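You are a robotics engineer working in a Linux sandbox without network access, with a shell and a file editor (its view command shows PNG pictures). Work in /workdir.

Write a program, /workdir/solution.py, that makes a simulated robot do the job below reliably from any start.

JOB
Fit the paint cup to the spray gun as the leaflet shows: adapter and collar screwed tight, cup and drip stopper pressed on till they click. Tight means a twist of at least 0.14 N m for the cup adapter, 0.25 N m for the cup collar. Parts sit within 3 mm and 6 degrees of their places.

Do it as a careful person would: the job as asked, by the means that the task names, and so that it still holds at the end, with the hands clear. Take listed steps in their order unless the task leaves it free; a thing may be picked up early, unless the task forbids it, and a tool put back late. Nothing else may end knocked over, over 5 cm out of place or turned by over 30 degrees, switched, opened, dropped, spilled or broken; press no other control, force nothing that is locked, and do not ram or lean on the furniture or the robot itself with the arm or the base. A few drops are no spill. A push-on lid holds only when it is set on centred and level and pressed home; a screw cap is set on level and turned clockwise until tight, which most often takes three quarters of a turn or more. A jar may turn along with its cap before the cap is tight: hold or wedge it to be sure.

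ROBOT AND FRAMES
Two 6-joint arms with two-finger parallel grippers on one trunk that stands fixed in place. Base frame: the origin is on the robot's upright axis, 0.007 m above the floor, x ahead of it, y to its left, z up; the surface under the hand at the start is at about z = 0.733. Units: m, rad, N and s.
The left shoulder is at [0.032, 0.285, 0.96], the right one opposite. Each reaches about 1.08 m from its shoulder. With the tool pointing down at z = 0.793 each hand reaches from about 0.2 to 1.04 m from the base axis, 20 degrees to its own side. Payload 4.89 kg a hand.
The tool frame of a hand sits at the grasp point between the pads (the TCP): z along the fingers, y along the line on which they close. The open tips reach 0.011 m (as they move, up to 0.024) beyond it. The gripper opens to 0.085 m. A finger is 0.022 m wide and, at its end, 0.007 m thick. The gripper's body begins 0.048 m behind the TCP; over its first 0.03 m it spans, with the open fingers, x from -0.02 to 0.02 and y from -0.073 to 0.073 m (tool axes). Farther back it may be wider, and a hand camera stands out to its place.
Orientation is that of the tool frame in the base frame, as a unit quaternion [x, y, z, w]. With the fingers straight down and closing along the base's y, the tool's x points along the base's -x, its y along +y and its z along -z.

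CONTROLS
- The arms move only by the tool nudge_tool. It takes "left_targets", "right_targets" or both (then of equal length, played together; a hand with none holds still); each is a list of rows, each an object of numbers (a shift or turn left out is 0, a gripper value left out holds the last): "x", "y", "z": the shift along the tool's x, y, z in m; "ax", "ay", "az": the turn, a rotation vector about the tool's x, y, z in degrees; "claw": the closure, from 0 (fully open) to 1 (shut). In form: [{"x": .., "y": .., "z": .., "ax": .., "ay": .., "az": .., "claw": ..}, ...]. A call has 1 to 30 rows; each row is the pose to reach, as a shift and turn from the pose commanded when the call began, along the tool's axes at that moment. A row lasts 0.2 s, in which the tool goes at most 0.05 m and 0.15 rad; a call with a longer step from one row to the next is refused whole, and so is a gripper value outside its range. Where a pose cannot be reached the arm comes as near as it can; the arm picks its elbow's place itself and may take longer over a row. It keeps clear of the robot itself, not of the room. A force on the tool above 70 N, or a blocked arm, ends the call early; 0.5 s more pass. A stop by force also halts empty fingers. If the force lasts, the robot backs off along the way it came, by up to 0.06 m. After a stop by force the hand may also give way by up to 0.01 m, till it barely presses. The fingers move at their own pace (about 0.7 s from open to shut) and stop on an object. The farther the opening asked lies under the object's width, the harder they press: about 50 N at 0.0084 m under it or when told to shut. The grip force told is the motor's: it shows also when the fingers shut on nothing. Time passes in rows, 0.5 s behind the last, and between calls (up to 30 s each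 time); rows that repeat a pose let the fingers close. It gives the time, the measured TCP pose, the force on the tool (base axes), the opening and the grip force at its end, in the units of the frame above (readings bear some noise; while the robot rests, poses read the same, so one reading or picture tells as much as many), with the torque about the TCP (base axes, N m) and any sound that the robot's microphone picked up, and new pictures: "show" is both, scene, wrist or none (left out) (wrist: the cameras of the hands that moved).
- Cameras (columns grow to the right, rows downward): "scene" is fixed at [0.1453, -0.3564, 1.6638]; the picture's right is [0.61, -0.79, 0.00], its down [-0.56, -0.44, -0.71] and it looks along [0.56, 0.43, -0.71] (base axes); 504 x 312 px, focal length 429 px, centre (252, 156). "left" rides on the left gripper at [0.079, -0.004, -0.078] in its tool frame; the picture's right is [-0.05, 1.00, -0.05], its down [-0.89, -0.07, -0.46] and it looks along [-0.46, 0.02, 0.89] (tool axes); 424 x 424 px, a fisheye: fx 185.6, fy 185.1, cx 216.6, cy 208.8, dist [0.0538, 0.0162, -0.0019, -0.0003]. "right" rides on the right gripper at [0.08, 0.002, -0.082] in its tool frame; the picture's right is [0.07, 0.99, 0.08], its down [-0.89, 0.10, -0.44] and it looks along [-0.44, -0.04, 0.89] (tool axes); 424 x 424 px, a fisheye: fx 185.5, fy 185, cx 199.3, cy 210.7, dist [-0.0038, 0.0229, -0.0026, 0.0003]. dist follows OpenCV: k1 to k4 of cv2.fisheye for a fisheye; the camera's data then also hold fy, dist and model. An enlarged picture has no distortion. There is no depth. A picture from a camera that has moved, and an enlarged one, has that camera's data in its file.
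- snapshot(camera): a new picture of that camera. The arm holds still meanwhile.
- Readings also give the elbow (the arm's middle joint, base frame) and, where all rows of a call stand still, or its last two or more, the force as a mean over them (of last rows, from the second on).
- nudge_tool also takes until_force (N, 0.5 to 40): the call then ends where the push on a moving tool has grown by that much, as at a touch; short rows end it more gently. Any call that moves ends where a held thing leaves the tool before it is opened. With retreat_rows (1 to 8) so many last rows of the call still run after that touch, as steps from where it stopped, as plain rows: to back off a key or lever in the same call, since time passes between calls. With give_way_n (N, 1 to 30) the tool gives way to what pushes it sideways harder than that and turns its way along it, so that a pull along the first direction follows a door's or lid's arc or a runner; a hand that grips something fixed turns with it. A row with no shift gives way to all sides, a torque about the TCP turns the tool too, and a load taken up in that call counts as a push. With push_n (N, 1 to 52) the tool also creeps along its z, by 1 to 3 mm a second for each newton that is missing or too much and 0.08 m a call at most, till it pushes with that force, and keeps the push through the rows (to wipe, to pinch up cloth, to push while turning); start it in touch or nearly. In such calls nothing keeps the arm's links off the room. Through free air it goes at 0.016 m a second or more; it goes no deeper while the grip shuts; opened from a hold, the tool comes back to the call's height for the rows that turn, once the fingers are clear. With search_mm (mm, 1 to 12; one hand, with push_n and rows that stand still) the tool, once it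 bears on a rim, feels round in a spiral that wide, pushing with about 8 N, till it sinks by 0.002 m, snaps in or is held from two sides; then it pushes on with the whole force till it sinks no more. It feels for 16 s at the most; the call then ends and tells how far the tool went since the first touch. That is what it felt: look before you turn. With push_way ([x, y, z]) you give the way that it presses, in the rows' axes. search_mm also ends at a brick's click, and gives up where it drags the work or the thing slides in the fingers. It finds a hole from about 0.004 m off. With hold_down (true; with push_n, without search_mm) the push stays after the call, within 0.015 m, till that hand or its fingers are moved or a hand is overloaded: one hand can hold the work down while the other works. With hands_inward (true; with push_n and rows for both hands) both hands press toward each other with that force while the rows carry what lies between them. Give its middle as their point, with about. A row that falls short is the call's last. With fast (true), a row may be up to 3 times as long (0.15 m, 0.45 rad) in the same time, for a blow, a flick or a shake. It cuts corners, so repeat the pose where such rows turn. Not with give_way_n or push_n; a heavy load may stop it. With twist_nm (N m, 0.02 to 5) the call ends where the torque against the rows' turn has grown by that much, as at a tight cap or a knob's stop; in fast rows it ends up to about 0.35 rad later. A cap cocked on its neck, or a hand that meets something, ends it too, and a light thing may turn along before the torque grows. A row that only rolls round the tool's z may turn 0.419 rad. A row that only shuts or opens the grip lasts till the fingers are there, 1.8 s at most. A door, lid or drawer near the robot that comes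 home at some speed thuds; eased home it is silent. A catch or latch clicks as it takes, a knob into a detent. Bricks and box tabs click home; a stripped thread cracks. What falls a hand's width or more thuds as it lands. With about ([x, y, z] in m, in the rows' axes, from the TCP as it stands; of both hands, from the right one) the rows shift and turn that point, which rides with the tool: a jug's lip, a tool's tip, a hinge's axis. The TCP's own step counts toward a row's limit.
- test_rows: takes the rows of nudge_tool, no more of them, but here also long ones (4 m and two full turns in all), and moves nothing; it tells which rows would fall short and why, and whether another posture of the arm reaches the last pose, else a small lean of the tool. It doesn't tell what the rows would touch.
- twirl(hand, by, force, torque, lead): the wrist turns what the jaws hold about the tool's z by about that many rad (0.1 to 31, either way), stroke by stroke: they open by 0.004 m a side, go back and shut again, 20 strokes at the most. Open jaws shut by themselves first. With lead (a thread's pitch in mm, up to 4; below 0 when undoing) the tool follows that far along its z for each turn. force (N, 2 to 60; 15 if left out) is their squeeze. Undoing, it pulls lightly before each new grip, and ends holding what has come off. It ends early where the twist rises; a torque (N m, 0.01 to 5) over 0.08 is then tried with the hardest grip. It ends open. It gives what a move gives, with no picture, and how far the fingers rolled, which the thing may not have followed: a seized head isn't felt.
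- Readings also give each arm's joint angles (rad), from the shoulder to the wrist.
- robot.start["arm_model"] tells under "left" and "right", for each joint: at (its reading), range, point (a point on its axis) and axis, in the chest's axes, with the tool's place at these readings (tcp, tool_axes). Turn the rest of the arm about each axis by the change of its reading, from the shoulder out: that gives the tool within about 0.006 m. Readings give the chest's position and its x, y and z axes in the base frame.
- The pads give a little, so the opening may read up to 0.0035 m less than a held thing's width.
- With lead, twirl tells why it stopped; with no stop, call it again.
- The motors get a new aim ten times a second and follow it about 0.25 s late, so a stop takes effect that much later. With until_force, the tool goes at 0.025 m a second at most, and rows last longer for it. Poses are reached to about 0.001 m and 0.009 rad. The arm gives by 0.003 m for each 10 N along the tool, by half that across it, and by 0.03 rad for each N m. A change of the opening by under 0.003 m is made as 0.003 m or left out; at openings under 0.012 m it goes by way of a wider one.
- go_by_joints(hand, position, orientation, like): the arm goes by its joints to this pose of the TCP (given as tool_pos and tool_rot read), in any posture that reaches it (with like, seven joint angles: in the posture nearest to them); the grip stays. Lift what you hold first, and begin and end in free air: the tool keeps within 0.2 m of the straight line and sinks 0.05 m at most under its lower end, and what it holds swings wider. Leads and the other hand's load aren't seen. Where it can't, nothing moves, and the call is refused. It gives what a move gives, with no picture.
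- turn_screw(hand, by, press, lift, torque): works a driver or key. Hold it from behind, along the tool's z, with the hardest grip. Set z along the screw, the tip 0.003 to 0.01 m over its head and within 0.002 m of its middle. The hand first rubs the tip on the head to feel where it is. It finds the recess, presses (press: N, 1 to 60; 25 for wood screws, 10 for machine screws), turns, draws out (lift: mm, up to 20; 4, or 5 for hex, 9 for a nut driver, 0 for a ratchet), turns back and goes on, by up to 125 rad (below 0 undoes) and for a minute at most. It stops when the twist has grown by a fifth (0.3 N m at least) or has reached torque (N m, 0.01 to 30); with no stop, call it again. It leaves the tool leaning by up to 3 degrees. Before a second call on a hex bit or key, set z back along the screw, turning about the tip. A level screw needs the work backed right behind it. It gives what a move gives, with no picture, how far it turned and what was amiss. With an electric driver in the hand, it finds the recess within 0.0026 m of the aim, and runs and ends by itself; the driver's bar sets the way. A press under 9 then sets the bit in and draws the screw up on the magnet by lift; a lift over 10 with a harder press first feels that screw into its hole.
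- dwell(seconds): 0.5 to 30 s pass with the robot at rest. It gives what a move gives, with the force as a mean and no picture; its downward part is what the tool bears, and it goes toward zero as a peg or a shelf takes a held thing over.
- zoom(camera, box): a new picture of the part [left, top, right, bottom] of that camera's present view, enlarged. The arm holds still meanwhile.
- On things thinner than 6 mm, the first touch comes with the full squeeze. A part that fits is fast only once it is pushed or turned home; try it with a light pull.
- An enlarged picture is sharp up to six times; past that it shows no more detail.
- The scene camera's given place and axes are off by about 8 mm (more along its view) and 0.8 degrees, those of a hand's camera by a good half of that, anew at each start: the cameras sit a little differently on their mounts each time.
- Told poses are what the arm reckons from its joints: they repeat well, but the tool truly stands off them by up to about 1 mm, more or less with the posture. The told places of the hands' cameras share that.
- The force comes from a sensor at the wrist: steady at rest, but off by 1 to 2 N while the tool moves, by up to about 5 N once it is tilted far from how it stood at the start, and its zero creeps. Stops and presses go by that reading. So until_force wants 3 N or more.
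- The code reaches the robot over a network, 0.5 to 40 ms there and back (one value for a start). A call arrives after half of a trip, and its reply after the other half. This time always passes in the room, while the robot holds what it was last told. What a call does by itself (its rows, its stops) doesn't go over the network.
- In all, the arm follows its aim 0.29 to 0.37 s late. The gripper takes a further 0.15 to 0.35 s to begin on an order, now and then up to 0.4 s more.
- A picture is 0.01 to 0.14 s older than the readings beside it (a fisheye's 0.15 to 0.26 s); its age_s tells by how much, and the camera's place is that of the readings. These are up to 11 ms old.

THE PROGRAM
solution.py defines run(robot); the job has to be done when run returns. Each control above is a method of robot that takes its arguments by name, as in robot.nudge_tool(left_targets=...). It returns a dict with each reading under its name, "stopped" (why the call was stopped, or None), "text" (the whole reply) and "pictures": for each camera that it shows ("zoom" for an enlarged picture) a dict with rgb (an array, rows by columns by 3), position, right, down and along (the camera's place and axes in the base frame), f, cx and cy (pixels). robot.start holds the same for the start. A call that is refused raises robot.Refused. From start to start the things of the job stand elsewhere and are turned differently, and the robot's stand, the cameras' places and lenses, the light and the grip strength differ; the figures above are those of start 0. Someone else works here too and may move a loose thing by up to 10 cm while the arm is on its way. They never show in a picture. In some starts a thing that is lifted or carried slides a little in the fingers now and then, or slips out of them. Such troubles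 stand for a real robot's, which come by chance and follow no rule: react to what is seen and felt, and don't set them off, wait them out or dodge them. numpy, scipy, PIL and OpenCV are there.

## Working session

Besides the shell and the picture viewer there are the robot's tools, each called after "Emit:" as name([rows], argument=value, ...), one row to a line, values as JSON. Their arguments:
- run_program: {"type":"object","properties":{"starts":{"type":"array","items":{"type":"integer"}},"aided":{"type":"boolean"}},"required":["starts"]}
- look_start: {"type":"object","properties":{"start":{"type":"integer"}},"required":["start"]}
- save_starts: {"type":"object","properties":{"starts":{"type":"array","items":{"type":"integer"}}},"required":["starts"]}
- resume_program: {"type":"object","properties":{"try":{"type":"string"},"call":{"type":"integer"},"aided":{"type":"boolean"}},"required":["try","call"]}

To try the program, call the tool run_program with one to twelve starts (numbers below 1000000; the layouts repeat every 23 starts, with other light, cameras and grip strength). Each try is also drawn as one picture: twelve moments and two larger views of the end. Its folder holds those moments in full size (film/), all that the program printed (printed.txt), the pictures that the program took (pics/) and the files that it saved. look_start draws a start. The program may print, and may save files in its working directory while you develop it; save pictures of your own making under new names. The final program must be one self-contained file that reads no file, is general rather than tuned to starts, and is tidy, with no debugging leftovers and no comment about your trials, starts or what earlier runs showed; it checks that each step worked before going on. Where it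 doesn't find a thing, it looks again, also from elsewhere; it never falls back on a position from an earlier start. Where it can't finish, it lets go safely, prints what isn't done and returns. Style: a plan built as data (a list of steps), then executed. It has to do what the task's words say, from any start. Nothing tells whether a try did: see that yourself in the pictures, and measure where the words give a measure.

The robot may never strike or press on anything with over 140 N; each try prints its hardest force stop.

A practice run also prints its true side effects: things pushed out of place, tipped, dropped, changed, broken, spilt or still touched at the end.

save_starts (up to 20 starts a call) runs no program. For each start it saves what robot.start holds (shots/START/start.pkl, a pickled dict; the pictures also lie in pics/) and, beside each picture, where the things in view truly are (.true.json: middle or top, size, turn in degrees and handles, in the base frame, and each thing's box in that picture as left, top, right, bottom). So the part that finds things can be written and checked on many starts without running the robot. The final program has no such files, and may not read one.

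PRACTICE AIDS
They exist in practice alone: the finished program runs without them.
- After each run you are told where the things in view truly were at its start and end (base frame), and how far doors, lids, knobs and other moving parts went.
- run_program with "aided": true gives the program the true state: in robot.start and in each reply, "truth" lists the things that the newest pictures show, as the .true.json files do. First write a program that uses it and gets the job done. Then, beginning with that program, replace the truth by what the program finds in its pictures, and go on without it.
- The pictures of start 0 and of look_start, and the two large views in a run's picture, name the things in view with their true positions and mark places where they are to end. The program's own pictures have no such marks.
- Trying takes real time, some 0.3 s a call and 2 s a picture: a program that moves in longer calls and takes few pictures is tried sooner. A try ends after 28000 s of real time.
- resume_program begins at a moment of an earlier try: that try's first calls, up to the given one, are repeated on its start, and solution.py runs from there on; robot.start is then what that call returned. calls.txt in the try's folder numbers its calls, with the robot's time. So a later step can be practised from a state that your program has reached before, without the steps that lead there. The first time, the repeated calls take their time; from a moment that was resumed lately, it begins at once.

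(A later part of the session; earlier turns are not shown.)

```bash
cd /workdir && cat dev/c_parts.py dev/d_hand.py
```

```text
# ---------------------------------------------------------------- the parts, and fitting them to pictures

@dataclass(frozen=True)
class Grip:
    """The band by which the pads take a part, in mm at nominal size."""
    width: float
    low: float
    high: float
    floor: float  # the pads stay above this height, clear of what the part goes on


@dataclass(frozen=True, eq=False)
class Shape:
    """A turned part at nominal size, in mm, with heights from the end that goes on first."""
    name: str
    colour: str
    outline: tuple  # (radius, height) from foot to top
    grip: Grip = None
    bore: float = 0.0  # radius of the hole in the top
    foot_bore: float = 0.0
    tilts: tuple = (0, 90, 180)  # the ways in which it can rest, in degrees from upright

    @property
    def radius(self):
        return max(r for r, _ in self.outline)

    @property
    def height(self):
        return self.outline[-1][1]

    def resting(self, spot, tilt, heading, size):
        """The part at rest with its middle over a spot on the bench."""
        sin, cos = math.sin(tilt * DEG), math.cos(tilt * DEG)
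        axis = sin * level(heading) + cos * UP
        rise = max(r * sin - h * cos for r, h in self.outline)
        return Body(self, spot + (rise * UP - self.height / 2 * sin * level(heading)) * size * MM, axis, size)


STRAINER = Shape("inlet strainer", "yellow", ((3.1, 0), (4.1, 1.3), (4.1, 10.8), (5.4, 10.8), (5.4, 29), (4.1, 30.5)),
                 Grip(10.8, 11, 29, 13.5))
ADAPTER = Shape("cup adapter", "steel", ((10.8, 0), (11.4, 0.8), (11.4, 14.7), (9, 15), (9, 24.8), (7.5, 26.5)),
                Grip(22.6, 1, 14.7, 1), bore=5.7, foot_bore=7.5)
CUP = Shape("paint cup", "white", ((12.6, 0), (12.6, 10.4), (24.2, 24), (24.2, 64), (24.4, 65), (24.4, 75.1)),
            Grip(48.4, 28, 58, 22))
SIEVE = Shape("cup sieve", "green", ((17, 0), (22.3, 13.8), (24.3, 13.8), (24.3, 22.4)),
              Grip(48.6, 13.8, 22.4, 14.3), bore=21.3)
LID = Shape("cup lid", "white", ((19, 0), (20.9, 1.7), (20.9, 7.9), (24.2, 7.9), (24.2, 9.9), (18.4, 9.9),
                                 (18.4, 19.5), (15, 22.3), (7.4, 22.3), (7.4, 29.6)),
            Grip(36.8, 9.9, 19.5, 10.7), bore=3.7, tilts=(0, 130, 180))
COLLAR = Shape("cup collar", "black", ((28.2, 0), (28.2, 22), (27.4, 24.3)), Grip(56.4, 2, 22, 2),
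               bore=19.5, foot_bore=25)
STOPPER = Shape("drip stopper", "red", ((2.4, 0), (3.5, 1.1), (3.5, 7.2), (7.5, 7.2), (7.5, 16.3), (5.4, 18.9)),
                Grip(15, 7.2, 16.3, 6.5), tilts=(90, 180))
INLET = Shape("gun inlet", "steel", ((7, 0), (7, 10), (6, 11)), bore=4.6)
PARTS = (STRAINER, ADAPTER, CUP, SIEVE, LID, COLLAR, STOPPER)


@dataclass(frozen=True, eq=False)
class Body:
    """A shape in its place."""
    shape: Shape
    foot: np.ndarray
    axis: np.ndarray
    size: float

    def at(self, height):
        return self.foot + self.axis * height * self.size * MM

    @property
    def middle(self):
        return self.at(self.shape.height / 2)

    @property
    def top(self):
        return self.at(self.shape.height)

    @property
    def extent(self):
        return math.hypot(self.shape.radius, self.shape.height / 2) * self.size * MM

    @property
    def width(self):
        return self.shape.grip.width * self.size * MM

    def moved(self, pose):
        return Body(self.shape, apply(pose, self.foot), pose[:3, :3] @ self.axis, self.size)

    def spokes(self, count):
        turns = np.linspace(0, 2 * math.pi, count, endpoint=False)
        return np.column_stack([np.cos(turns), np.sin(turns)]) @ axis_frame(self.foot, self.axis)[:3, :2].T

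    def rings(self, count, outline=None):
        spokes = self.spokes(count) * self.size * MM
        return np.array([self.at(height) + radius * spokes for radius, height in outline or self.shape.outline])

    def surface(self, step=4):
        """Points all over the body, about `step` mm apart."""
        corners = np.array([(0, 0), *self.shape.outline, (0, self.shape.height)])
        outline = [p for a, b in zip(corners, corners[1:]) for p in np.linspace(a, b, 2 + int(norm(b - a) / step))[1:]]
        return np.concatenate([self.rings(1 + int(2 * math.pi * p[0] / step), [p])[0] for p in outline])

    def silhouette(self, view):
        mask = np.zeros(view.rgb.shape[:2], np.uint8)
        rings = view.project(self.rings(40))
        for a, b in zip(rings, rings[1:]):
            fill_hull(mask, np.r_[a, b], 1)
        return mask


def shade(view, colour):
    """A picture that is high where the colour is."""
    red, green, blue = np.moveaxis(view.rgb, -1, 0)
    grey = (red + green + blue) / 3
    return {"yellow": np.minimum(red, green) - blue, "red": red - green, "green": green - (red + blue) / 2,
            "white": grey, "black": -grey, "steel": grey}[colour]


def contour(view, body):
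    """Points of the body that make its outline in a view, with their outward normals in the picture."""
    points, tangents = [], []
    for radius, height in body.shape.outline:
        spokes = body.spokes(int(np.clip(6 * radius, 32, 90)))
        points.append(body.at(height) + radius * body.size * MM * spokes)
        tangents.append(np.cross(body.axis, spokes))
    place = axis_frame(body.foot, body.axis)
    eye = apply(inverse(place), view.eye) / (body.size * MM)
    for (r0, h0), (r1, h1) in zip(body.shape.outline, body.shape.outline[1:]):
        cos = (r0 + (r1 - r0) * (eye[2] - h0) / max(h1 - h0, 0.01)) / norm(eye[:2])
        if h1 - h0 < 3 or abs(cos) >= 1:
            continue
        for sign in (-1, 1):
            spoke = level(math.atan2(eye[1], eye[0]) + sign * math.acos(cos))
            a, b = apply(place, np.array([r0 * spoke + h0 * UP, r1 * spoke + h1 * UP]) * body.size * MM)
            points.append(np.linspace(a, b, int(min(h1 - h0, 20)) + 2)[1:-1])
            tangents.append(np.tile(unit(b - a), (len(points[-1]), 1)))
    points, tangents = np.concatenate(points), np.concatenate(tangents)
    pixels, normals = view.project(points), image_normals(view, points, tangents)
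    mask = body.silhouette(view).astype(np.float32)
    fall = sample(mask, [pixels - 2 * normals])[0] - sample(mask, [pixels + 2 * normals])[0]
    keep = abs(fall) > 0.8
    return points[keep], (normals * np.sign(fall)[:, None])[keep]


def bore_rim(view, body):
    """Points on the rim of the hole that faces the camera, with outward normals in the picture."""
    facing = unit(view.eye - body.middle) @ body.axis
    radius, centre = (body.shape.bore, body.top) if facing > 0 else (body.shape.foot_bore, body.foot)
    spokes = body.spokes(60 if radius and abs(facing) > 0.35 else 0)
    points = centre + radius * body.size * MM * spokes
    normals = image_normals(view, points, np.cross(body.axis, spokes))
    return points, normals * np.sign(((view.project(points) - view.project(centre)) * normals).sum(1))[:, None]


def match_edges(view, body, reach):
    """The body's visible edge points with their normals, the nearest edges in the picture, and a weight each."""
    reach = float(np.clip(reach * view.pixels_per_metre(body.middle), 2.5, 60))
    matches = []
    for (points, normals), is_bore in ((contour(view, body), False), (bore_rim(view, body), True)):
        pixels = view.project(points)
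        seen = (pixels.min(1) > 6) & (pixels.max(1) < len(image) - 7)
        seen[seen] = view.unhidden[pixels[seen, 1].astype(int), pixels[seen, 0].astype(int)] > 0
        if not seen.any():
            continue
        points, normals, pixels = points[seen], normals[seen], pixels[seen]
        image = -view.rgb.mean(-1) if is_bore else shade(view, body.shape.colour)
        offsets, fall = find_edges(image, pixels, normals, reach)
        other, rise = find_edges(-image, pixels, normals, reach)
        rise *= 0.4 if is_bore else {"steel": 1, "white": 0.4}.get(body.shape.colour, 0)  # these show either way round
        offsets, fall = np.where(rise > fall, other, offsets), np.maximum(rise, fall)
        weights = np.clip((fall - 2) / max(0.5 * np.percentile(fall, 75), 4), 0, 1)
        matches.append((points, normals, pixels + offsets[:, None] * normals, weights))
    return [np.concatenate(column) for column in zip(*matches)]


def freedoms(shifts=(), turns=(), growth=0.0):
    """The ways a fit may change a body, each scaled to its likely amount."""
    rows = [np.r_[s, 0, 0, 0, 0] for s in shifts] + [np.r_[0, 0, 0, t, 0] for t in turns]
    return np.array(rows + [np.r_[np.zeros(6), growth]])


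def fit(body, views, free, reaches, pivot=None):
    """Pull the body's edges onto those in the views. Gives the body and the share of its edges that agree."""
    first, values = body, np.zeros(len(free))
    pivot = body.foot if pivot is None else pivot

    def carry(change, points):
        return pivot + change[:3] + (1 + change[6]) * (points - pivot) @ rotation(change[3:6]).T

    support = 0.0
    for reach in reaches:
        change = values @ free
        matches = [(view, *match) for view in views if (match := match_edges(view, body, reach))]
        if not matches:
            return body, 0.0
        home = [pivot + (m[1] - pivot - change[:3]) @ rotation(change[3:6]) / (1 + change[6]) for m in matches]
        scale = np.concatenate([np.full(len(m[1]), m[0].pixels_per_metre(body.middle)) for m in matches])
        weights = np.concatenate([m[4] for m in matches])

        def misses(trial):
            return np.concatenate([((view.project(carry(trial @ free, points)) - pixels) * normals).sum(1)
                                   for (view, _, normals, pixels, _), points in zip(matches, home)])

        for spread in (1.0, 0.5, 0.3, 0.2):
            miss = misses(values)
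            slopes = np.column_stack([(misses(values + 1e-3 * e) - miss) / 1e-3 for e in np.eye(len(free))])
            width = np.maximum(spread * reach * scale, 0.8)
            trust = weights / (1 + (miss / width) ** 2) ** 2 / (3 * width) ** 2
            values = values - np.linalg.solve(slopes.T @ (slopes * trust[:, None]) + np.eye(len(free)),
                                              slopes.T @ (trust * miss) + values)
        change = values @ free
        body = Body(first.shape, carry(change, first.foot), rotation(change[3:6]) @ first.axis,
                    first.size * (1 + change[6]))
        agree = (abs(misses(values)) < np.maximum(1.2, 0.3 * MM * scale)) & (weights > 0.25)
        support = agree.sum() / max(len(agree), 30)
    return body, support


# ---------------------------------------------------------------- the hands

SIGHT = unit([-0.25, 0, 1])  # in the tool frame
OPEN = 0.0853
OPENINGS = ((0.0, 0.0127, 0.0343, 0.0591, OPEN), (1.0, 0.85, 0.6, 0.3, 0.0))  # gaps, and the closures that give them


@functools.lru_cache
def hand_balls(gap):
    """Balls (x, y, z, radius) that cover the gripper and its camera, in the tool frame."""
    tip, face = tip_reach(gap) / MM, gap / 2 / MM
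    finger = [(x, face + 4, tip - back, 4) for x in (-7, 0, 7) for back in (4, 11)]
    finger += [(x, face + 7, tip - back, 7) for x in (-4, 4) for back in (18, 27, 36)]
    finger += [(0, face + 12, tip - 45, 13), (0, face + 24, tip - 50, 12), (0, face / 2 + 44, tip / 2 - 67, 12)]
    finger += [(x, y, z, 10) for x in (-10, 10) for y, z in ((face * 0.7 + 9, tip * 0.7 - 54), (face * 0.4 + 11, -57))]
    finger += [(0, 63, -84, 13), (0, 22, -76, 23), (-42, 20, -99, 24)]
    middle = [(0, 0, -68, 21), (81, 0, -98, 25), (55, 0, -113, 14)] + [(0, 0, z, 41) for z in (-115, -143, -172, -200)]
    return np.r_[finger, np.array(finger) * [1, -1, 1, 1], middle] * MM


def apart(a, b):
    """The least distance between two sets of balls."""
    return (cdist(a[:, :3], b[:, :3]) - a[:, 3:] - b[:, 3]).min()


class Hand:
    """One arm with its gripper and camera."""

    def __init__(self, robot, name):
        self.robot, self.name, self.reply = robot, name, robot.start
        self.arm = Arm(robot.start, name)
        self.camera = Camera(robot.start["pictures"][name], self.pose)
        self.parking = frame(attitude(math.pi, 0), self.arm.base + [0.36, 0.13 * self.arm.side, 0.16])
        self.aim = self.pose  # the pose last commanded, from which the rows of a call count
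        self.load = None  # the body that it holds, in the tool frame
        self.inlet = None  # the top of the gun's inlet, as this arm reckons it

    def reading(self, name):
        return np.array(self.reply[f"{self.name}_{name}"])

    @property
    def pose(self):
        return frame(Rotation.from_quat(self.reading("tool_rot")).as_matrix(), self.reading("tool_pos"))

    @property
    def joints(self):
        return np.delete(self.reading("joint angles"), 2)

    @property
    def gap(self):
        return float(self.reading("finger_gap"))

    @property
    def force(self):
        return self.reading("mean force" if f"{self.name}_mean force" in self.reply else "ft_force")

    def heard(self, *sounds):
        return any(sound in line for line in self.reply["text"].splitlines() if "heard" in line for sound in sounds)

    def play(self, poses, gap=None, **options):
        """One call through the poses. Tells whether one of the stops asked for ended it."""
        back, rows = inverse(self.aim), []
        for pose in poses:
            step = back @ pose
            values = (*step[:3, 3], *np.degrees(turn_between(np.eye(4), step)))
            rows.append({key: round(float(v), 6) for key, v in zip(("x", "y", "z", "ax", "ay", "az"), values)})
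            if gap is not None:
                rows[-1]["claw"] = float(np.interp(gap, *OPENINGS))
        self.reply = self.robot.nudge_tool(**{f"{self.name}_targets": rows}, **options)
        note_reply(self)  #DBG
        stopped = self.reply["stopped"] or ""
        if "out of reach" in self.reply["text"]:
            stopped = "out of reach"
        if not stopped:
            self.aim = poses[-1]
        elif "on the row's line" in stopped:
            way = unit((poses[-1] - self.aim)[:3, 3])
            self.aim = shifted(self.aim, way * (way @ (self.pose - self.aim)[:3, 3]))
        else:
            self.aim = self.pose
        expected = "asked" in stopped or "search_mm" in options or ("held thing" in stopped and not self.load)
        if stopped and not expected:
            raise Setback(f"the {self.name} hand did not get there: {stopped.split(';')[0]}")
        return bool(stopped)

    def follow(self, poses, gap=None):
        """Move through free air. There the tool comes to rest at its aim, to within the arm's smallest step."""
        poses = straight(self.aim, poses[0], 0.048, 0.14) + poses[1:] + poses[-1:]
        for first in range(0, len(poses), 30):
            self.play(poses[first:first + 30], gap)
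        if norm((self.pose - self.aim)[:3, 3]) > MM:
            self.play([self.aim] * 2)
        miss, twist = (self.pose - self.aim)[:3, 3], turn_between(self.aim, self.pose)
        self.aim = shifted(self.aim @ frame(rotation(twist - twist.clip(-0.005, 0.005))),
                           miss - miss.clip(-0.4 * MM, 0.4 * MM))
        if norm(miss) > 1.2 * MM: note('    trimmed', miss / MM, twist)  #DBG

    def move(self, pose, step=0.02, gap=None):
        self.follow(straight(self.aim, pose, step), gap)

    def feel(self, pose, force=4.0, step=0.005):
        """Move toward a pose until the tool touches something. Tells whether it did."""
        step = max(step, norm((pose - self.aim)[:3, 3]) / 29)
        return self.play(straight(self.aim, pose, step), until_force=force)

    def search(self):
        """Push lightly down and feel round until the held part sinks or is held from two sides."""
        self.play([self.aim] * 2, push_n=9, search_mm=5, push_way=[float(v) for v in -self.aim[2, :3]])

    def set_gap(self, gap):
        self.play([self.aim] * 2, gap)

    def bear_down(self, push, zero):
        """Lower the aim until the tool pushes straight down with that force. Ends early, and says so, at a click."""
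        height = self.pose[2, 3]
        for _ in range(16):
            miss = self.force - zero - push * UP
            if miss[2] > -1.5 or self.pose[2, 3] < height - 5 * MM:
                break
            self.play([shifted(self.aim, np.clip(miss * [0.15, 0.15, 0.45], -3, 3) * MM)] * 2)
            note('    bear', self.force - zero, (self.pose[2, 3] - height) / MM, (self.aim - self.pose)[:3, 3] / MM)  #DBG
            if self.heard("snap", "click"):
                return True
        return False

    def ease_off(self):
        self.play([shifted(self.aim, (self.pose - self.aim)[:3, 3])] * 2)

    def twist(self, centre, count=4):
        """The torque on the tool about an upright axis, which counts positive against a clockwise turn."""
        torques = []
        for _ in range(count):
            self.reply = self.robot.dwell(seconds=0.5)
            torques.append((self.reading("torque") + np.cross(self.pose[:3, 3] - centre, self.reading("ft_force")))[2])
        note('    twist', np.mean(torques), np.std(torques), self.force)  #DBG
        return np.mean(torques)

    def look(self, point, radius):
        box = self.camera.box(apply(inverse(self.pose), point), radius)
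        picture = self.robot.zoom(camera=self.name, box=box)["pictures"]["zoom"]
        return View(picture, self.camera, self.gap, norm(point - picture["position"]))

    def aimed(self, point, axes, distance):
        """The pose with these axes that has the point before the camera, clear of the fingers."""
        return frame(axes, point - axes @ (self.camera.mount[:3, 3] + distance * SIGHT))

    def sweep(self, a, b):
        """The tool's poses, a row apart, as the joints turn evenly from a to b."""
        coarse = [self.arm.chain(q)[0] for q in np.linspace(a, b, 9)]
        pace = max(max(norm(p[:3, 3] - q[:3, 3]) / 0.04, norm(turn_between(p, q)) / 0.125)
                   for p, q in zip(coarse, coarse[1:]))
        return [self.arm.chain(q)[0] for q in np.linspace(a, b, math.ceil(8 * pace) + 1)[1:]]

    def balls(self, q, gap):
        """Balls (x, y, z, radius) that cover the hand and the arm; the forearm's come last."""
        tool, (elbow, first, second, wrist) = self.arm.chain(q)
        own = hand_balls(round(gap, 3))
        centres = [wrist, second, (wrist + second) / 2, (first + second) / 2, elbow + second - first,
                   *np.linspace(elbow, first, 7)]
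        radii = [0.068, 0.068, 0.045, 0.045, 0.08, 0.075, 0.06, 0.05, 0.05, 0.05, 0.05, 0.06]
        return np.c_[np.r_[apply(tool, own[:, :3]), centres], np.r_[own[:, 3], radii]]
```

```bash
cd /workdir && sed -i 's/(pixels.max(1) < len(image) - 7)/(pixels.max(1) < len(view.rgb) - 7)/' dev/c_parts.py && cat dev/e_room.py dev/f_find.py dev/g_cell.py
```

```text
HOVER = 0.05 * UP
SNUG = 2.5 * MM  # the least clearance that a hand is given


class Space:
    """The room left to one hand by the bench, the things on it and the other arm."""

    def __init__(self, hand, other_balls, bench, points):
        self.hand, self.other_balls, self.bench, self.things = hand, other_balls, bench, cKDTree(points)

    def clearance(self, q, gap, load=None):
        """How near the arm comes to anything. Finger tips may skim the bench."""
        balls = self.hand.balls(q, gap)
        if (balls[:, 2] - 1.2 * balls[:, 3]).min() < self.bench or apart(balls[:-12], balls[-7:]) < 0.01:
            return -1.0
        if load:
            balls = np.r_[balls, [(*apply(self.hand.arm.chain(q)[0], load.middle), load.extent)]]
        near = self.things.query(balls[:, :3], distance_upper_bound=0.12)[0] - balls[:, 3]
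        return min(near.min(), apart(balls, self.other_balls) + 0.003)

    def room_for(self, poses, gap):
        """The least clearance along poses that follow one another; negative if the arm cannot go that way."""
        joints = []
        for pose in poses:
            q = self.hand.arm.joints(pose)
            if q is None or (joints and abs(q - joints[-1]).max() > 1):
                return -1.0
            joints.append(q)
        return min(self.clearance(q, gap) for q in joints)

    def strain(self, pose, gap, retreat=HOVER):
        """How awkward a pose and the straight way to it are for the arm; infinite if they cannot be had."""
        room = self.room_for([shifted(pose, retreat * share) for share in (0, 0.3, 0.6, 1)], gap)
        if room < SNUG:
            return math.inf
        q = self.hand.arm.joints(pose)
        return (5 * MM / room) ** 2 + (0.12 / (self.hand.arm.slack(q) + 0.06)) ** 2 + 0.04 * abs(q[5])

    def route(self, goal, gap):
        """Joint angles by which the arm gets to a goal, keeping further off everything as it leaves its ends."""
        hand, start = self.hand, self.hand.joints

        def leeway(q):
            tool = hand.arm.chain(q)[0]
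            return min(self.clearance(q, gap, hand.load), tool[2, 3] - self.bench - 0.08)

        def is_free(a, b):
            steps = np.linspace(a, b, 2 + int(norm((b - a) * [1, 1, 0.7, 0.4, 0.3, 0.12]) / 0.02))
            return all(leeway(q) >= min(0.025, *(room - 0.004 + 0.03 * norm(q - end) for end, room in ends))
                       for stride in (5, 1) for q in steps[stride // 2::stride])

        def detours():
            yield []
            for lift in (0.08, 0.16, 0.3, 0.5):
                for up in np.array([[0, -lift, 0, -lift, 0, 0], [0, -2 * lift, 2 * lift, 0, 0, 0]]):
                    yield from ([start + up], [goal + up], [start + up, goal + up])
            for _ in range(150):
                change = np.random.normal([0, -0.3, 0.1, -0.1, 0, 0], 0.25, (2, 6))
                yield [start + change[0], goal + change[1]]

        ends = [(q, leeway(q)) for q in (start, goal)]
        for stops in detours():
            way = [start, *stops, goal]
            if all(hand.arm.slack(q) >= 0 for q in stops) and all(is_free(a, b) for a, b in zip(way, way[1:])):
                return way
        raise Setback(f"no free way for the {hand.name} arm")

    def travel(self, pose, gap=None):
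        hand, goal = self.hand, self.hand.arm.joints(pose)
        if goal is None:
            raise Setback(f"a pose is beyond the {hand.name} arm's reach")
        way = self.route(goal, max(hand.gap, gap or 0))
        hand.follow([row for a, b in zip(way, way[1:]) for row in hand.sweep(a, b)] + [pose], gap)


# ---------------------------------------------------------------- finding things

GUN_HEIGHT = 129.6  # of the inlet's top over the bench; places count from there, in mm: to the nozzle, its left, up
GUN_MARKS = (("blue", (26, 0, -35)), ("blue", (-67, 0, -8)), ("yellow", (48, 0, -33)), ("red", (-81, 27, -56)))
GUN_BLOCKS = ((10, 58, -18, 18, -16), (-28, 10, -11, 11, -15), (-83, -28, -11, 11, 8), (-102, -40, -20, 20, -35),
              (-94, -68, 0, 36, -44), (-112, 58, -47, 47, -127))  # rear, front, right, left, top


def surroundings(view, body):
    """The window of a view round a body, and each pixel's distance from the body's outline (NaN if hidden)."""
    inside, scale = body.silhouette(view), view.pixels_per_metre(body.middle)
    (x, y, width, height), margin = cv2.boundingRect(inside), math.ceil(7 * MM * scale)
    window = np.s_[max(y - margin, 0):y + height + margin, max(x - margin, 0):x + width + margin]
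    away = cv2.distanceTransform(1 - inside[window], cv2.DIST_L2, 3) / scale
    return window, np.where(view.unhidden[window], away, np.nan)


def likeness(body, views):
    """How well the body's colour fills its outline, with bare bench round it: near 1 if the part is there."""
    scores = []
    for view in views:
        if sample(view.unhidden, [view.project(body.rings(4)).reshape(-1, 2)]).mean() < 0.8:
            continue
        window, away = surroundings(view, body)
        own, bench = view.colours[body.shape.colour][window], view.colours["bench"][window]
        ring = (away > 1.5 * MM) & (away < 7 * MM)
        scores.append(own[away == 0].mean() - 0.7 * own[ring].mean() - 0.4 * (1 - bench[ring].mean()))
    return sum(scores) / (len(scores) + 0.2)


def patches(view, shape):
    """The pixels at which a patch of the part's colour, and of about its size, stands out from the bench."""
    shrink = max(1.0, math.sqrt(shape.radius * shape.height / 2) * MM * view.focal / view.distance / 6)
    own, bench = (cv2.resize(view.colours[name] * view.unhidden, None, fx=1 / shrink, fy=1 / shrink,
                             interpolation=cv2.INTER_AREA) for name in (shape.colour, "bench"))
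    contrast = cv2.GaussianBlur(own, (0, 0), 4) - cv2.GaussianBlur(own, (0, 0), 10)
    peaks = (contrast > 0.25) & (contrast == cv2.dilate(contrast, np.ones((9, 9))))
    return (np.argwhere(peaks & (cv2.blur(bench, (27, 27)) > 0.3))[:, ::-1] + 0.5) * shrink - 0.5


def centred(body, view):
    """The body shifted along the bench onto the patch of its colour."""
    window, away = surroundings(view, body)
    inside, patch = np.argwhere(away == 0), np.argwhere((away < 7 * MM) & (view.colours[body.shape.colour][window] > 0))
    if not (len(inside) and len(patch)):
        return body
    pixel = view.project(body.middle) + (patch.mean(0) - inside.mean(0))[::-1]
    return body.moved(frame(origin=view.at_height(pixel, body.middle[2]) - body.middle))


def sightings(shape, views, bench, size):
    """The ways in which the part may be resting on the bench, as (likeness, body), the best first."""
    found = []
    for view in views:
        for pixel, tilt in itertools.product(patches(view, shape), shape.tilts):
            height = shape.resting(bench * UP, tilt, 0, size).middle[2]
            spot = np.r_[view.at_height(pixel, height)[:2], bench]
            bodies = [centred(shape.resting(spot, tilt, heading * DEG, size), view)
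                      for heading in range(0, 360 if tilt % 180 else 1, 20)]
            best = max(bodies, key=lambda body: likeness(body, [view]))
            found.append((likeness(best, views), best))
    return sorted(found, key=lambda item: -item[0])


def colour_share(views, colour, points):
    """For each point, the share of the views in which it has the colour."""
    pixels = [view.project(points) for view in views]
    masks = [cv2.GaussianBlur(view.colours[colour], (0, 0), 4 * MM * view.focal / view.distance) for view in views]
    return sum(map(sample, masks, pixels)) / (1 + sum(map(sample, (view.unhidden for view in views), pixels)))


def find_gun(views, grid, size):
    """The gun's frame (at the inlet's top, x to the nozzle), by its coloured parts over a grid on the bench."""
    marks = np.array([place for _, place in GUN_MARKS]) * size * MM
    caps = grid + UP * (GUN_HEIGHT * size * MM + marks[0, 2])
    caps = caps.reshape(-1, 3)[np.argsort(colour_share(views, "blue", caps), axis=None)[-400:]]
    turns = np.array([rotation(heading * DEG * UP) for heading in range(0, 360, 2)])
    inlets = caps[:, None] - turns @ marks[0]
    score = sum(colour_share(views, colour, inlets + turns @ mark) for (colour, _), mark in zip(GUN_MARKS, marks))
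    cap, turn = np.unravel_index(np.argmax(score), score.shape)
    note('   gun', score.max(), inlets[cap, turn], 2 * turn)  #DBG
    return frame(turns[turn], inlets[cap, turn]) if score.max() > 1.2 else None


def find_inlet(views, near, size):
    """The gun's inlet near a point, by its dark bore in a bright rim. Gives it and the share of its edges seen."""
    tops = near + np.mgrid[-15:15, -15:15, -16:16:2].reshape(3, -1).T * MM
    spokes = np.array([level(turn * DEG) for turn in range(0, 360, 30)]) * INLET.bore * size * MM
    score = 0
    for view in views:
        grey = np.log(view.rgb.mean(-1) / view.camera.bench_colour.mean() + 0.15)
        bore, rim = (sample(grey, view.project(tops[:, None] + share * spokes)) for share in (0.6, 1.25))
        score += np.minimum(rim - bore, 1).mean(1)
    inlet = Body(INLET, tops[np.argmax(score)] - UP * INLET.height * size * MM, UP, size)
    return fit(inlet, views, freedoms(shifts=2 * MM * np.eye(3), growth=0.03), (MM, 0.6 * MM, 0.4 * MM))


def columns(tops, bench, step):
    """Points that fill the space from the bench up to each of the tops."""
    points = (tops[:, None] - UP * np.arange(0, 0.3, step)[:, None]).reshape(-1, 3)
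    return points[points[:, 2] > bench]


def gun_points(gun, bench, size):
    tops = [(u, v, top) for rear, front, right, left, top in GUN_BLOCKS
            for u in np.linspace(rear, front, (front - rear) // 3) for v in np.linspace(right, left, (left - right) // 3)]
    return columns(apply(gun, np.array(tops) * size * MM), bench, 6 * MM)


def find_clutter(views, grid, known):
    """Points that fill whatever else stands on the bench. What is broad is taken to be tall."""
    bare, strange = np.zeros((2, *grid.shape[:2]), bool)
    for view in views:
        pixels = view.project(grid)
        seen, bench = sample(view.unhidden, pixels) > 0.99, sample(view.colours["bare"], pixels) > 0.5
        ways = known - view.eye
        shadows = cKDTree(view.eye + ways * (grid[0, 0, 2] - view.eye[2]) / np.minimum(ways[:, 2:], -0.01))
        bare |= grow(grow(seen & bench, -1), 1)
        strange |= seen & ~bench & np.isinf(shadows.query(grid, distance_upper_bound=0.012)[0])
    beyond_front_edge = np.cumsum(bare, axis=1) > 3
    things = grow(grow(strange & ~bare & beyond_front_edge, -1), 1)
    tall = grow(grow(grow(things, 2), -9), 7) & (grid[..., 0] > known[:, 0].min())
    tops = grid + UP * np.where(tall, 0.27, 0.055)[..., None]
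    return columns(tops[::2, ::2][grow(things | tall, 1)[::2, ::2]], grid[0, 0, 2], 0.015)


# ---------------------------------------------------------------- the robot at its bench

ALONG_BENCH = np.eye(3)[:2]


class Cell:
    """The two hands, and what they know of the bench and the things on it."""

    def __init__(self, robot):
        self.hands = [Hand(robot, name) for name in ("left", "right")]
        self.random = np.random.default_rng(0)
        self.middle = np.mean([hand.pose[1, 3] for hand in self.hands])
        self.bench, self.size = 0.738, 1.0  # nominal, until they are measured
        self.loose, self.fitted = {}, {}  # the parts on the bench and on the gun, by shape
        self.gun, self.gun_points = None, np.zeros((0, 3))
        self.views = []  # of the whole bench
        self.clicked = False  # whether the part put on last has clicked home
        self.setbacks = 0  # in the present step
        unseen = self.grid(0.02).reshape(-1, 3)
        self.clutter = unseen + UP * np.interp(unseen[:, :1], (0.95, 1.05), (0.15, 0.27))

    def grid(self, step):
        return plane_grid(np.array([0.9, self.middle, self.bench]), (0.45, 0.8), step)

    def whim(self):
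        """A random cost that makes a step go about it differently after each setback."""
        return 0.4 * self.setbacks * self.random.random()

    def other(self, hand):
        return self.hands[hand is self.hands[0]]

    def nearer(self, point):
        return min(self.hands, key=lambda hand: norm(point - hand.arm.base))

    def known_points(self, without=None):
        bodies = [*self.loose.values(), *self.fitted.values()]
        return np.concatenate([self.gun_points] + [body.surface() for body in bodies if body.shape is not without])

    def space(self, hand, without=None, alone=False):
        """The room that a hand has, now or with the other one parked."""
        other = self.other(hand)
        balls = other.balls(other.arm.joints(other.parking) if alone else other.joints, other.gap)
        return Space(hand, balls, self.bench, np.r_[self.clutter, self.known_points(without)])

    def park(self, hand):
        if norm((hand.pose - hand.parking)[:3, 3]) > 0.01:
            self.space(hand).travel(hand.parking)

    def travel(self, hand, pose, gap=None):
        self.park(self.other(hand))
        self.space(hand).travel(pose, gap)

    def face(self, hand, point, heading, lean, distance):
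        """Point a hand's camera at a point, from as near to the given attitude (degrees) as there is room and sight."""
        space, bearing = self.space(hand, alone=True), hand.arm.bearing(point)
        poses = [hand.aimed(point, attitude(bearing + (heading + more) * DEG, (lean + steeper) * DEG), distance * far)
                 for far in (1, 1.25, 1.6) for steeper in (0, -10, 10, -20, 20, -35, 35, -55, 55, -75, 75, 90)
                 for more in range(0, 360, 20) if abs(lean + steeper) < 75]
        eyes = np.array([apply(pose, hand.camera.mount[:3, 3]) for pose in poses]) - point
        lines = point + unit(eyes)[:, None] * np.linspace(0.075, distance, 8)[:, None]
        costs = (norm(eyes - eyes[0]) / distance + 0.2 * norm([turn_between(poses[0], pose) for pose in poses])
                 + 30 * np.maximum(0.03 - space.things.query(lines)[0].min(1), 0))
        for index in np.argsort(costs):
            if space.room_for([poses[index]], OPEN) > 0.025:
                return self.travel(hand, poses[index], OPEN)
        raise Setback(f"the {hand.name} camera cannot be brought to bear")

    def calibrate(self, hand):
        spot = np.array([0.74, self.middle + 0.15 * hand.arm.side, self.bench])
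        if hand.camera.bench_colour is not None:  # it has been tried here before
            spot[:2] += self.random.uniform([-0.03, -0.15], [0.03, 0.15])
        views, pads = [], []
        for heading, lean in ((40, 35), (100, -15), (180, 0), (180, -25), (260, -15), (320, 35)):
            self.face(hand, spot, heading, lean, 0.35)
            views.append(hand.look(spot, 0.11))
            pads.append(hand.look(apply(hand.pose, [0, 0, 0.005]), OPEN / 2 + 0.012))
        pads[0].rgb = np.median([view.rgb for view in pads], axis=0)  # what lies behind the fingers drops out
        self.bench = calibrate(hand.camera, views, pads[:1], spot)
        hand.camera.calibrated = True

    def survey(self):
        """Take views of the whole bench; from other places, and farther out, if it has been done before."""
        again, self.views = bool(self.views), []
        for hand in self.hands:
            if not hand.camera.calibrated:
                self.calibrate(hand)
            for aside in (0.03, 0.22, 0.42, 0.6)[:3 + again]:
                point = np.array([0.77, self.middle + aside * hand.arm.side, self.bench])
                point[:2] += again * self.random.uniform(-0.07, 0.07, 2)
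                self.face(hand, point, 320, 22, 0.44)
                self.views += [hand.look(point + [ahead, 0, 0], 0.22) for ahead in (-0.11, 0.11)]

    def map_bench(self):
        """Note where the loose parts and all other things are in the views of the whole bench."""
        self.loose = {}
        for shape in PARTS:
            if shape not in self.fitted and (found := self.candidates(shape, self.views)):
                self.loose[shape] = found[0]
        self.clutter = find_clutter(self.views, self.grid(0.005), self.known_points())
        note('loose', *self.loose.values())  #DBG

    def candidates(self, shape, views):
        """The few places on the bench that look most like the part."""
        found = []
        for score, body in sightings(shape, views, self.bench, self.size):
            if score > 0.3 and all(norm(body.middle - other.middle) > 0.03 for other in found):
                note('   candidate', score, body)  #DBG
                found.append(body)
        return found[:3]

    def measure_inlet(self, hand, near):
        views = []
        for heading, lean in ((225, -20), (180, 5), (135, -20)):
            self.face(hand, near, heading, lean, 0.2)
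            views.append(hand.look(near, 0.035))
        inlet, support = find_inlet(views, near, self.size)
        note('inlet', hand.name, inlet, support, (inlet.top - near) / MM)  #DBG
        if support < 0.3:
            raise Setback("the gun's inlet is not to be seen")
        hand.inlet = inlet.top

    def examine(self, guess):
        """Look closely, from two sides, at where a part is thought to be. Gives it, or None if it is not there."""
        shape, hand, views = guess.shape, self.nearer(guess.middle), []
        for heading, lean in ((215, -20), (145, -20)):
            self.face(hand, guess.middle, heading, lean, 0.24)
            views.append(hand.look(guess.middle, guess.extent + 0.03))
        rivals = {}
        for _, body in sightings(shape, views, self.bench, self.size):
            rivals.setdefault(round(angle(body.axis, UP) / DEG), body)
        results = []
        for tilt, rival in rivals.items():
            for turn in (0, 90, 180, 270) if tilt % 180 else (0,):
                body = rival.moved(turned(np.eye(4), turn * DEG * UP, rival.middle))
                free = freedoms(4 * MM * ALONG_BENCH, [0.3 * UP], 0.01)
                body, support = fit(body, views, free, np.array([3, 2, 1.5, 1, 0.6]) * MM, body.middle)
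                results.append((support + likeness(body, views) / 2 + 0.05 * (tilt == 0), body))
                note('   rival', results[-1][0], support, body)  #DBG
        score, body = max(results, key=lambda result: result[0], default=(0, None))
        return body if score > 0.55 else None

    def guesses(self, shape):
        """Places to look for a part: where it was, round about there, then anywhere on the bench."""
        if last := self.loose.get(shape):
            yield last
            hand, spot = self.nearer(last.middle), np.r_[last.middle[:2], self.bench]
            self.face(hand, spot, 180, 5, 0.36)
            yield from self.candidates(shape, [hand.look(spot, 0.17)])
        yield from self.candidates(shape, self.views)[1:]
        self.survey()
        self.map_bench()
        yield from self.candidates(shape, self.views)

    def locate(self, shape):
        for guess in self.guesses(shape):
            if body := self.examine(guess):
                self.loose[shape] = body
                note('located', body, truth_of(self, body))  #DBG
                return body
        raise Setback(f"the {shape.name} is not to be found")

    def seat(self, shape, height, hand=None):
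        """The part in its place on the gun."""
        inlet = hand.inlet if hand else self.gun[:3, 3]
        return Body(shape, inlet + height * self.size * MM * UP, UP, self.size)

    def free_spot(self, shape):
        """A spot on the bench near the gun, with room round it, that both hands reach."""
        spots = self.grid(0.01).reshape(-1, 3)
        spots = spots[norm((spots - self.gun[:3, 3])[:, :2]) < 0.21]
        room = cKDTree(np.r_[self.clutter, self.known_points(shape)][:, :2]).query(spots[:, :2])[0]
        far = np.max([norm(spots - hand.arm.base) for hand in self.hands], axis=0)
        return spots[np.argmax(np.minimum(room, 0.08) - 0.1 * far)]
```

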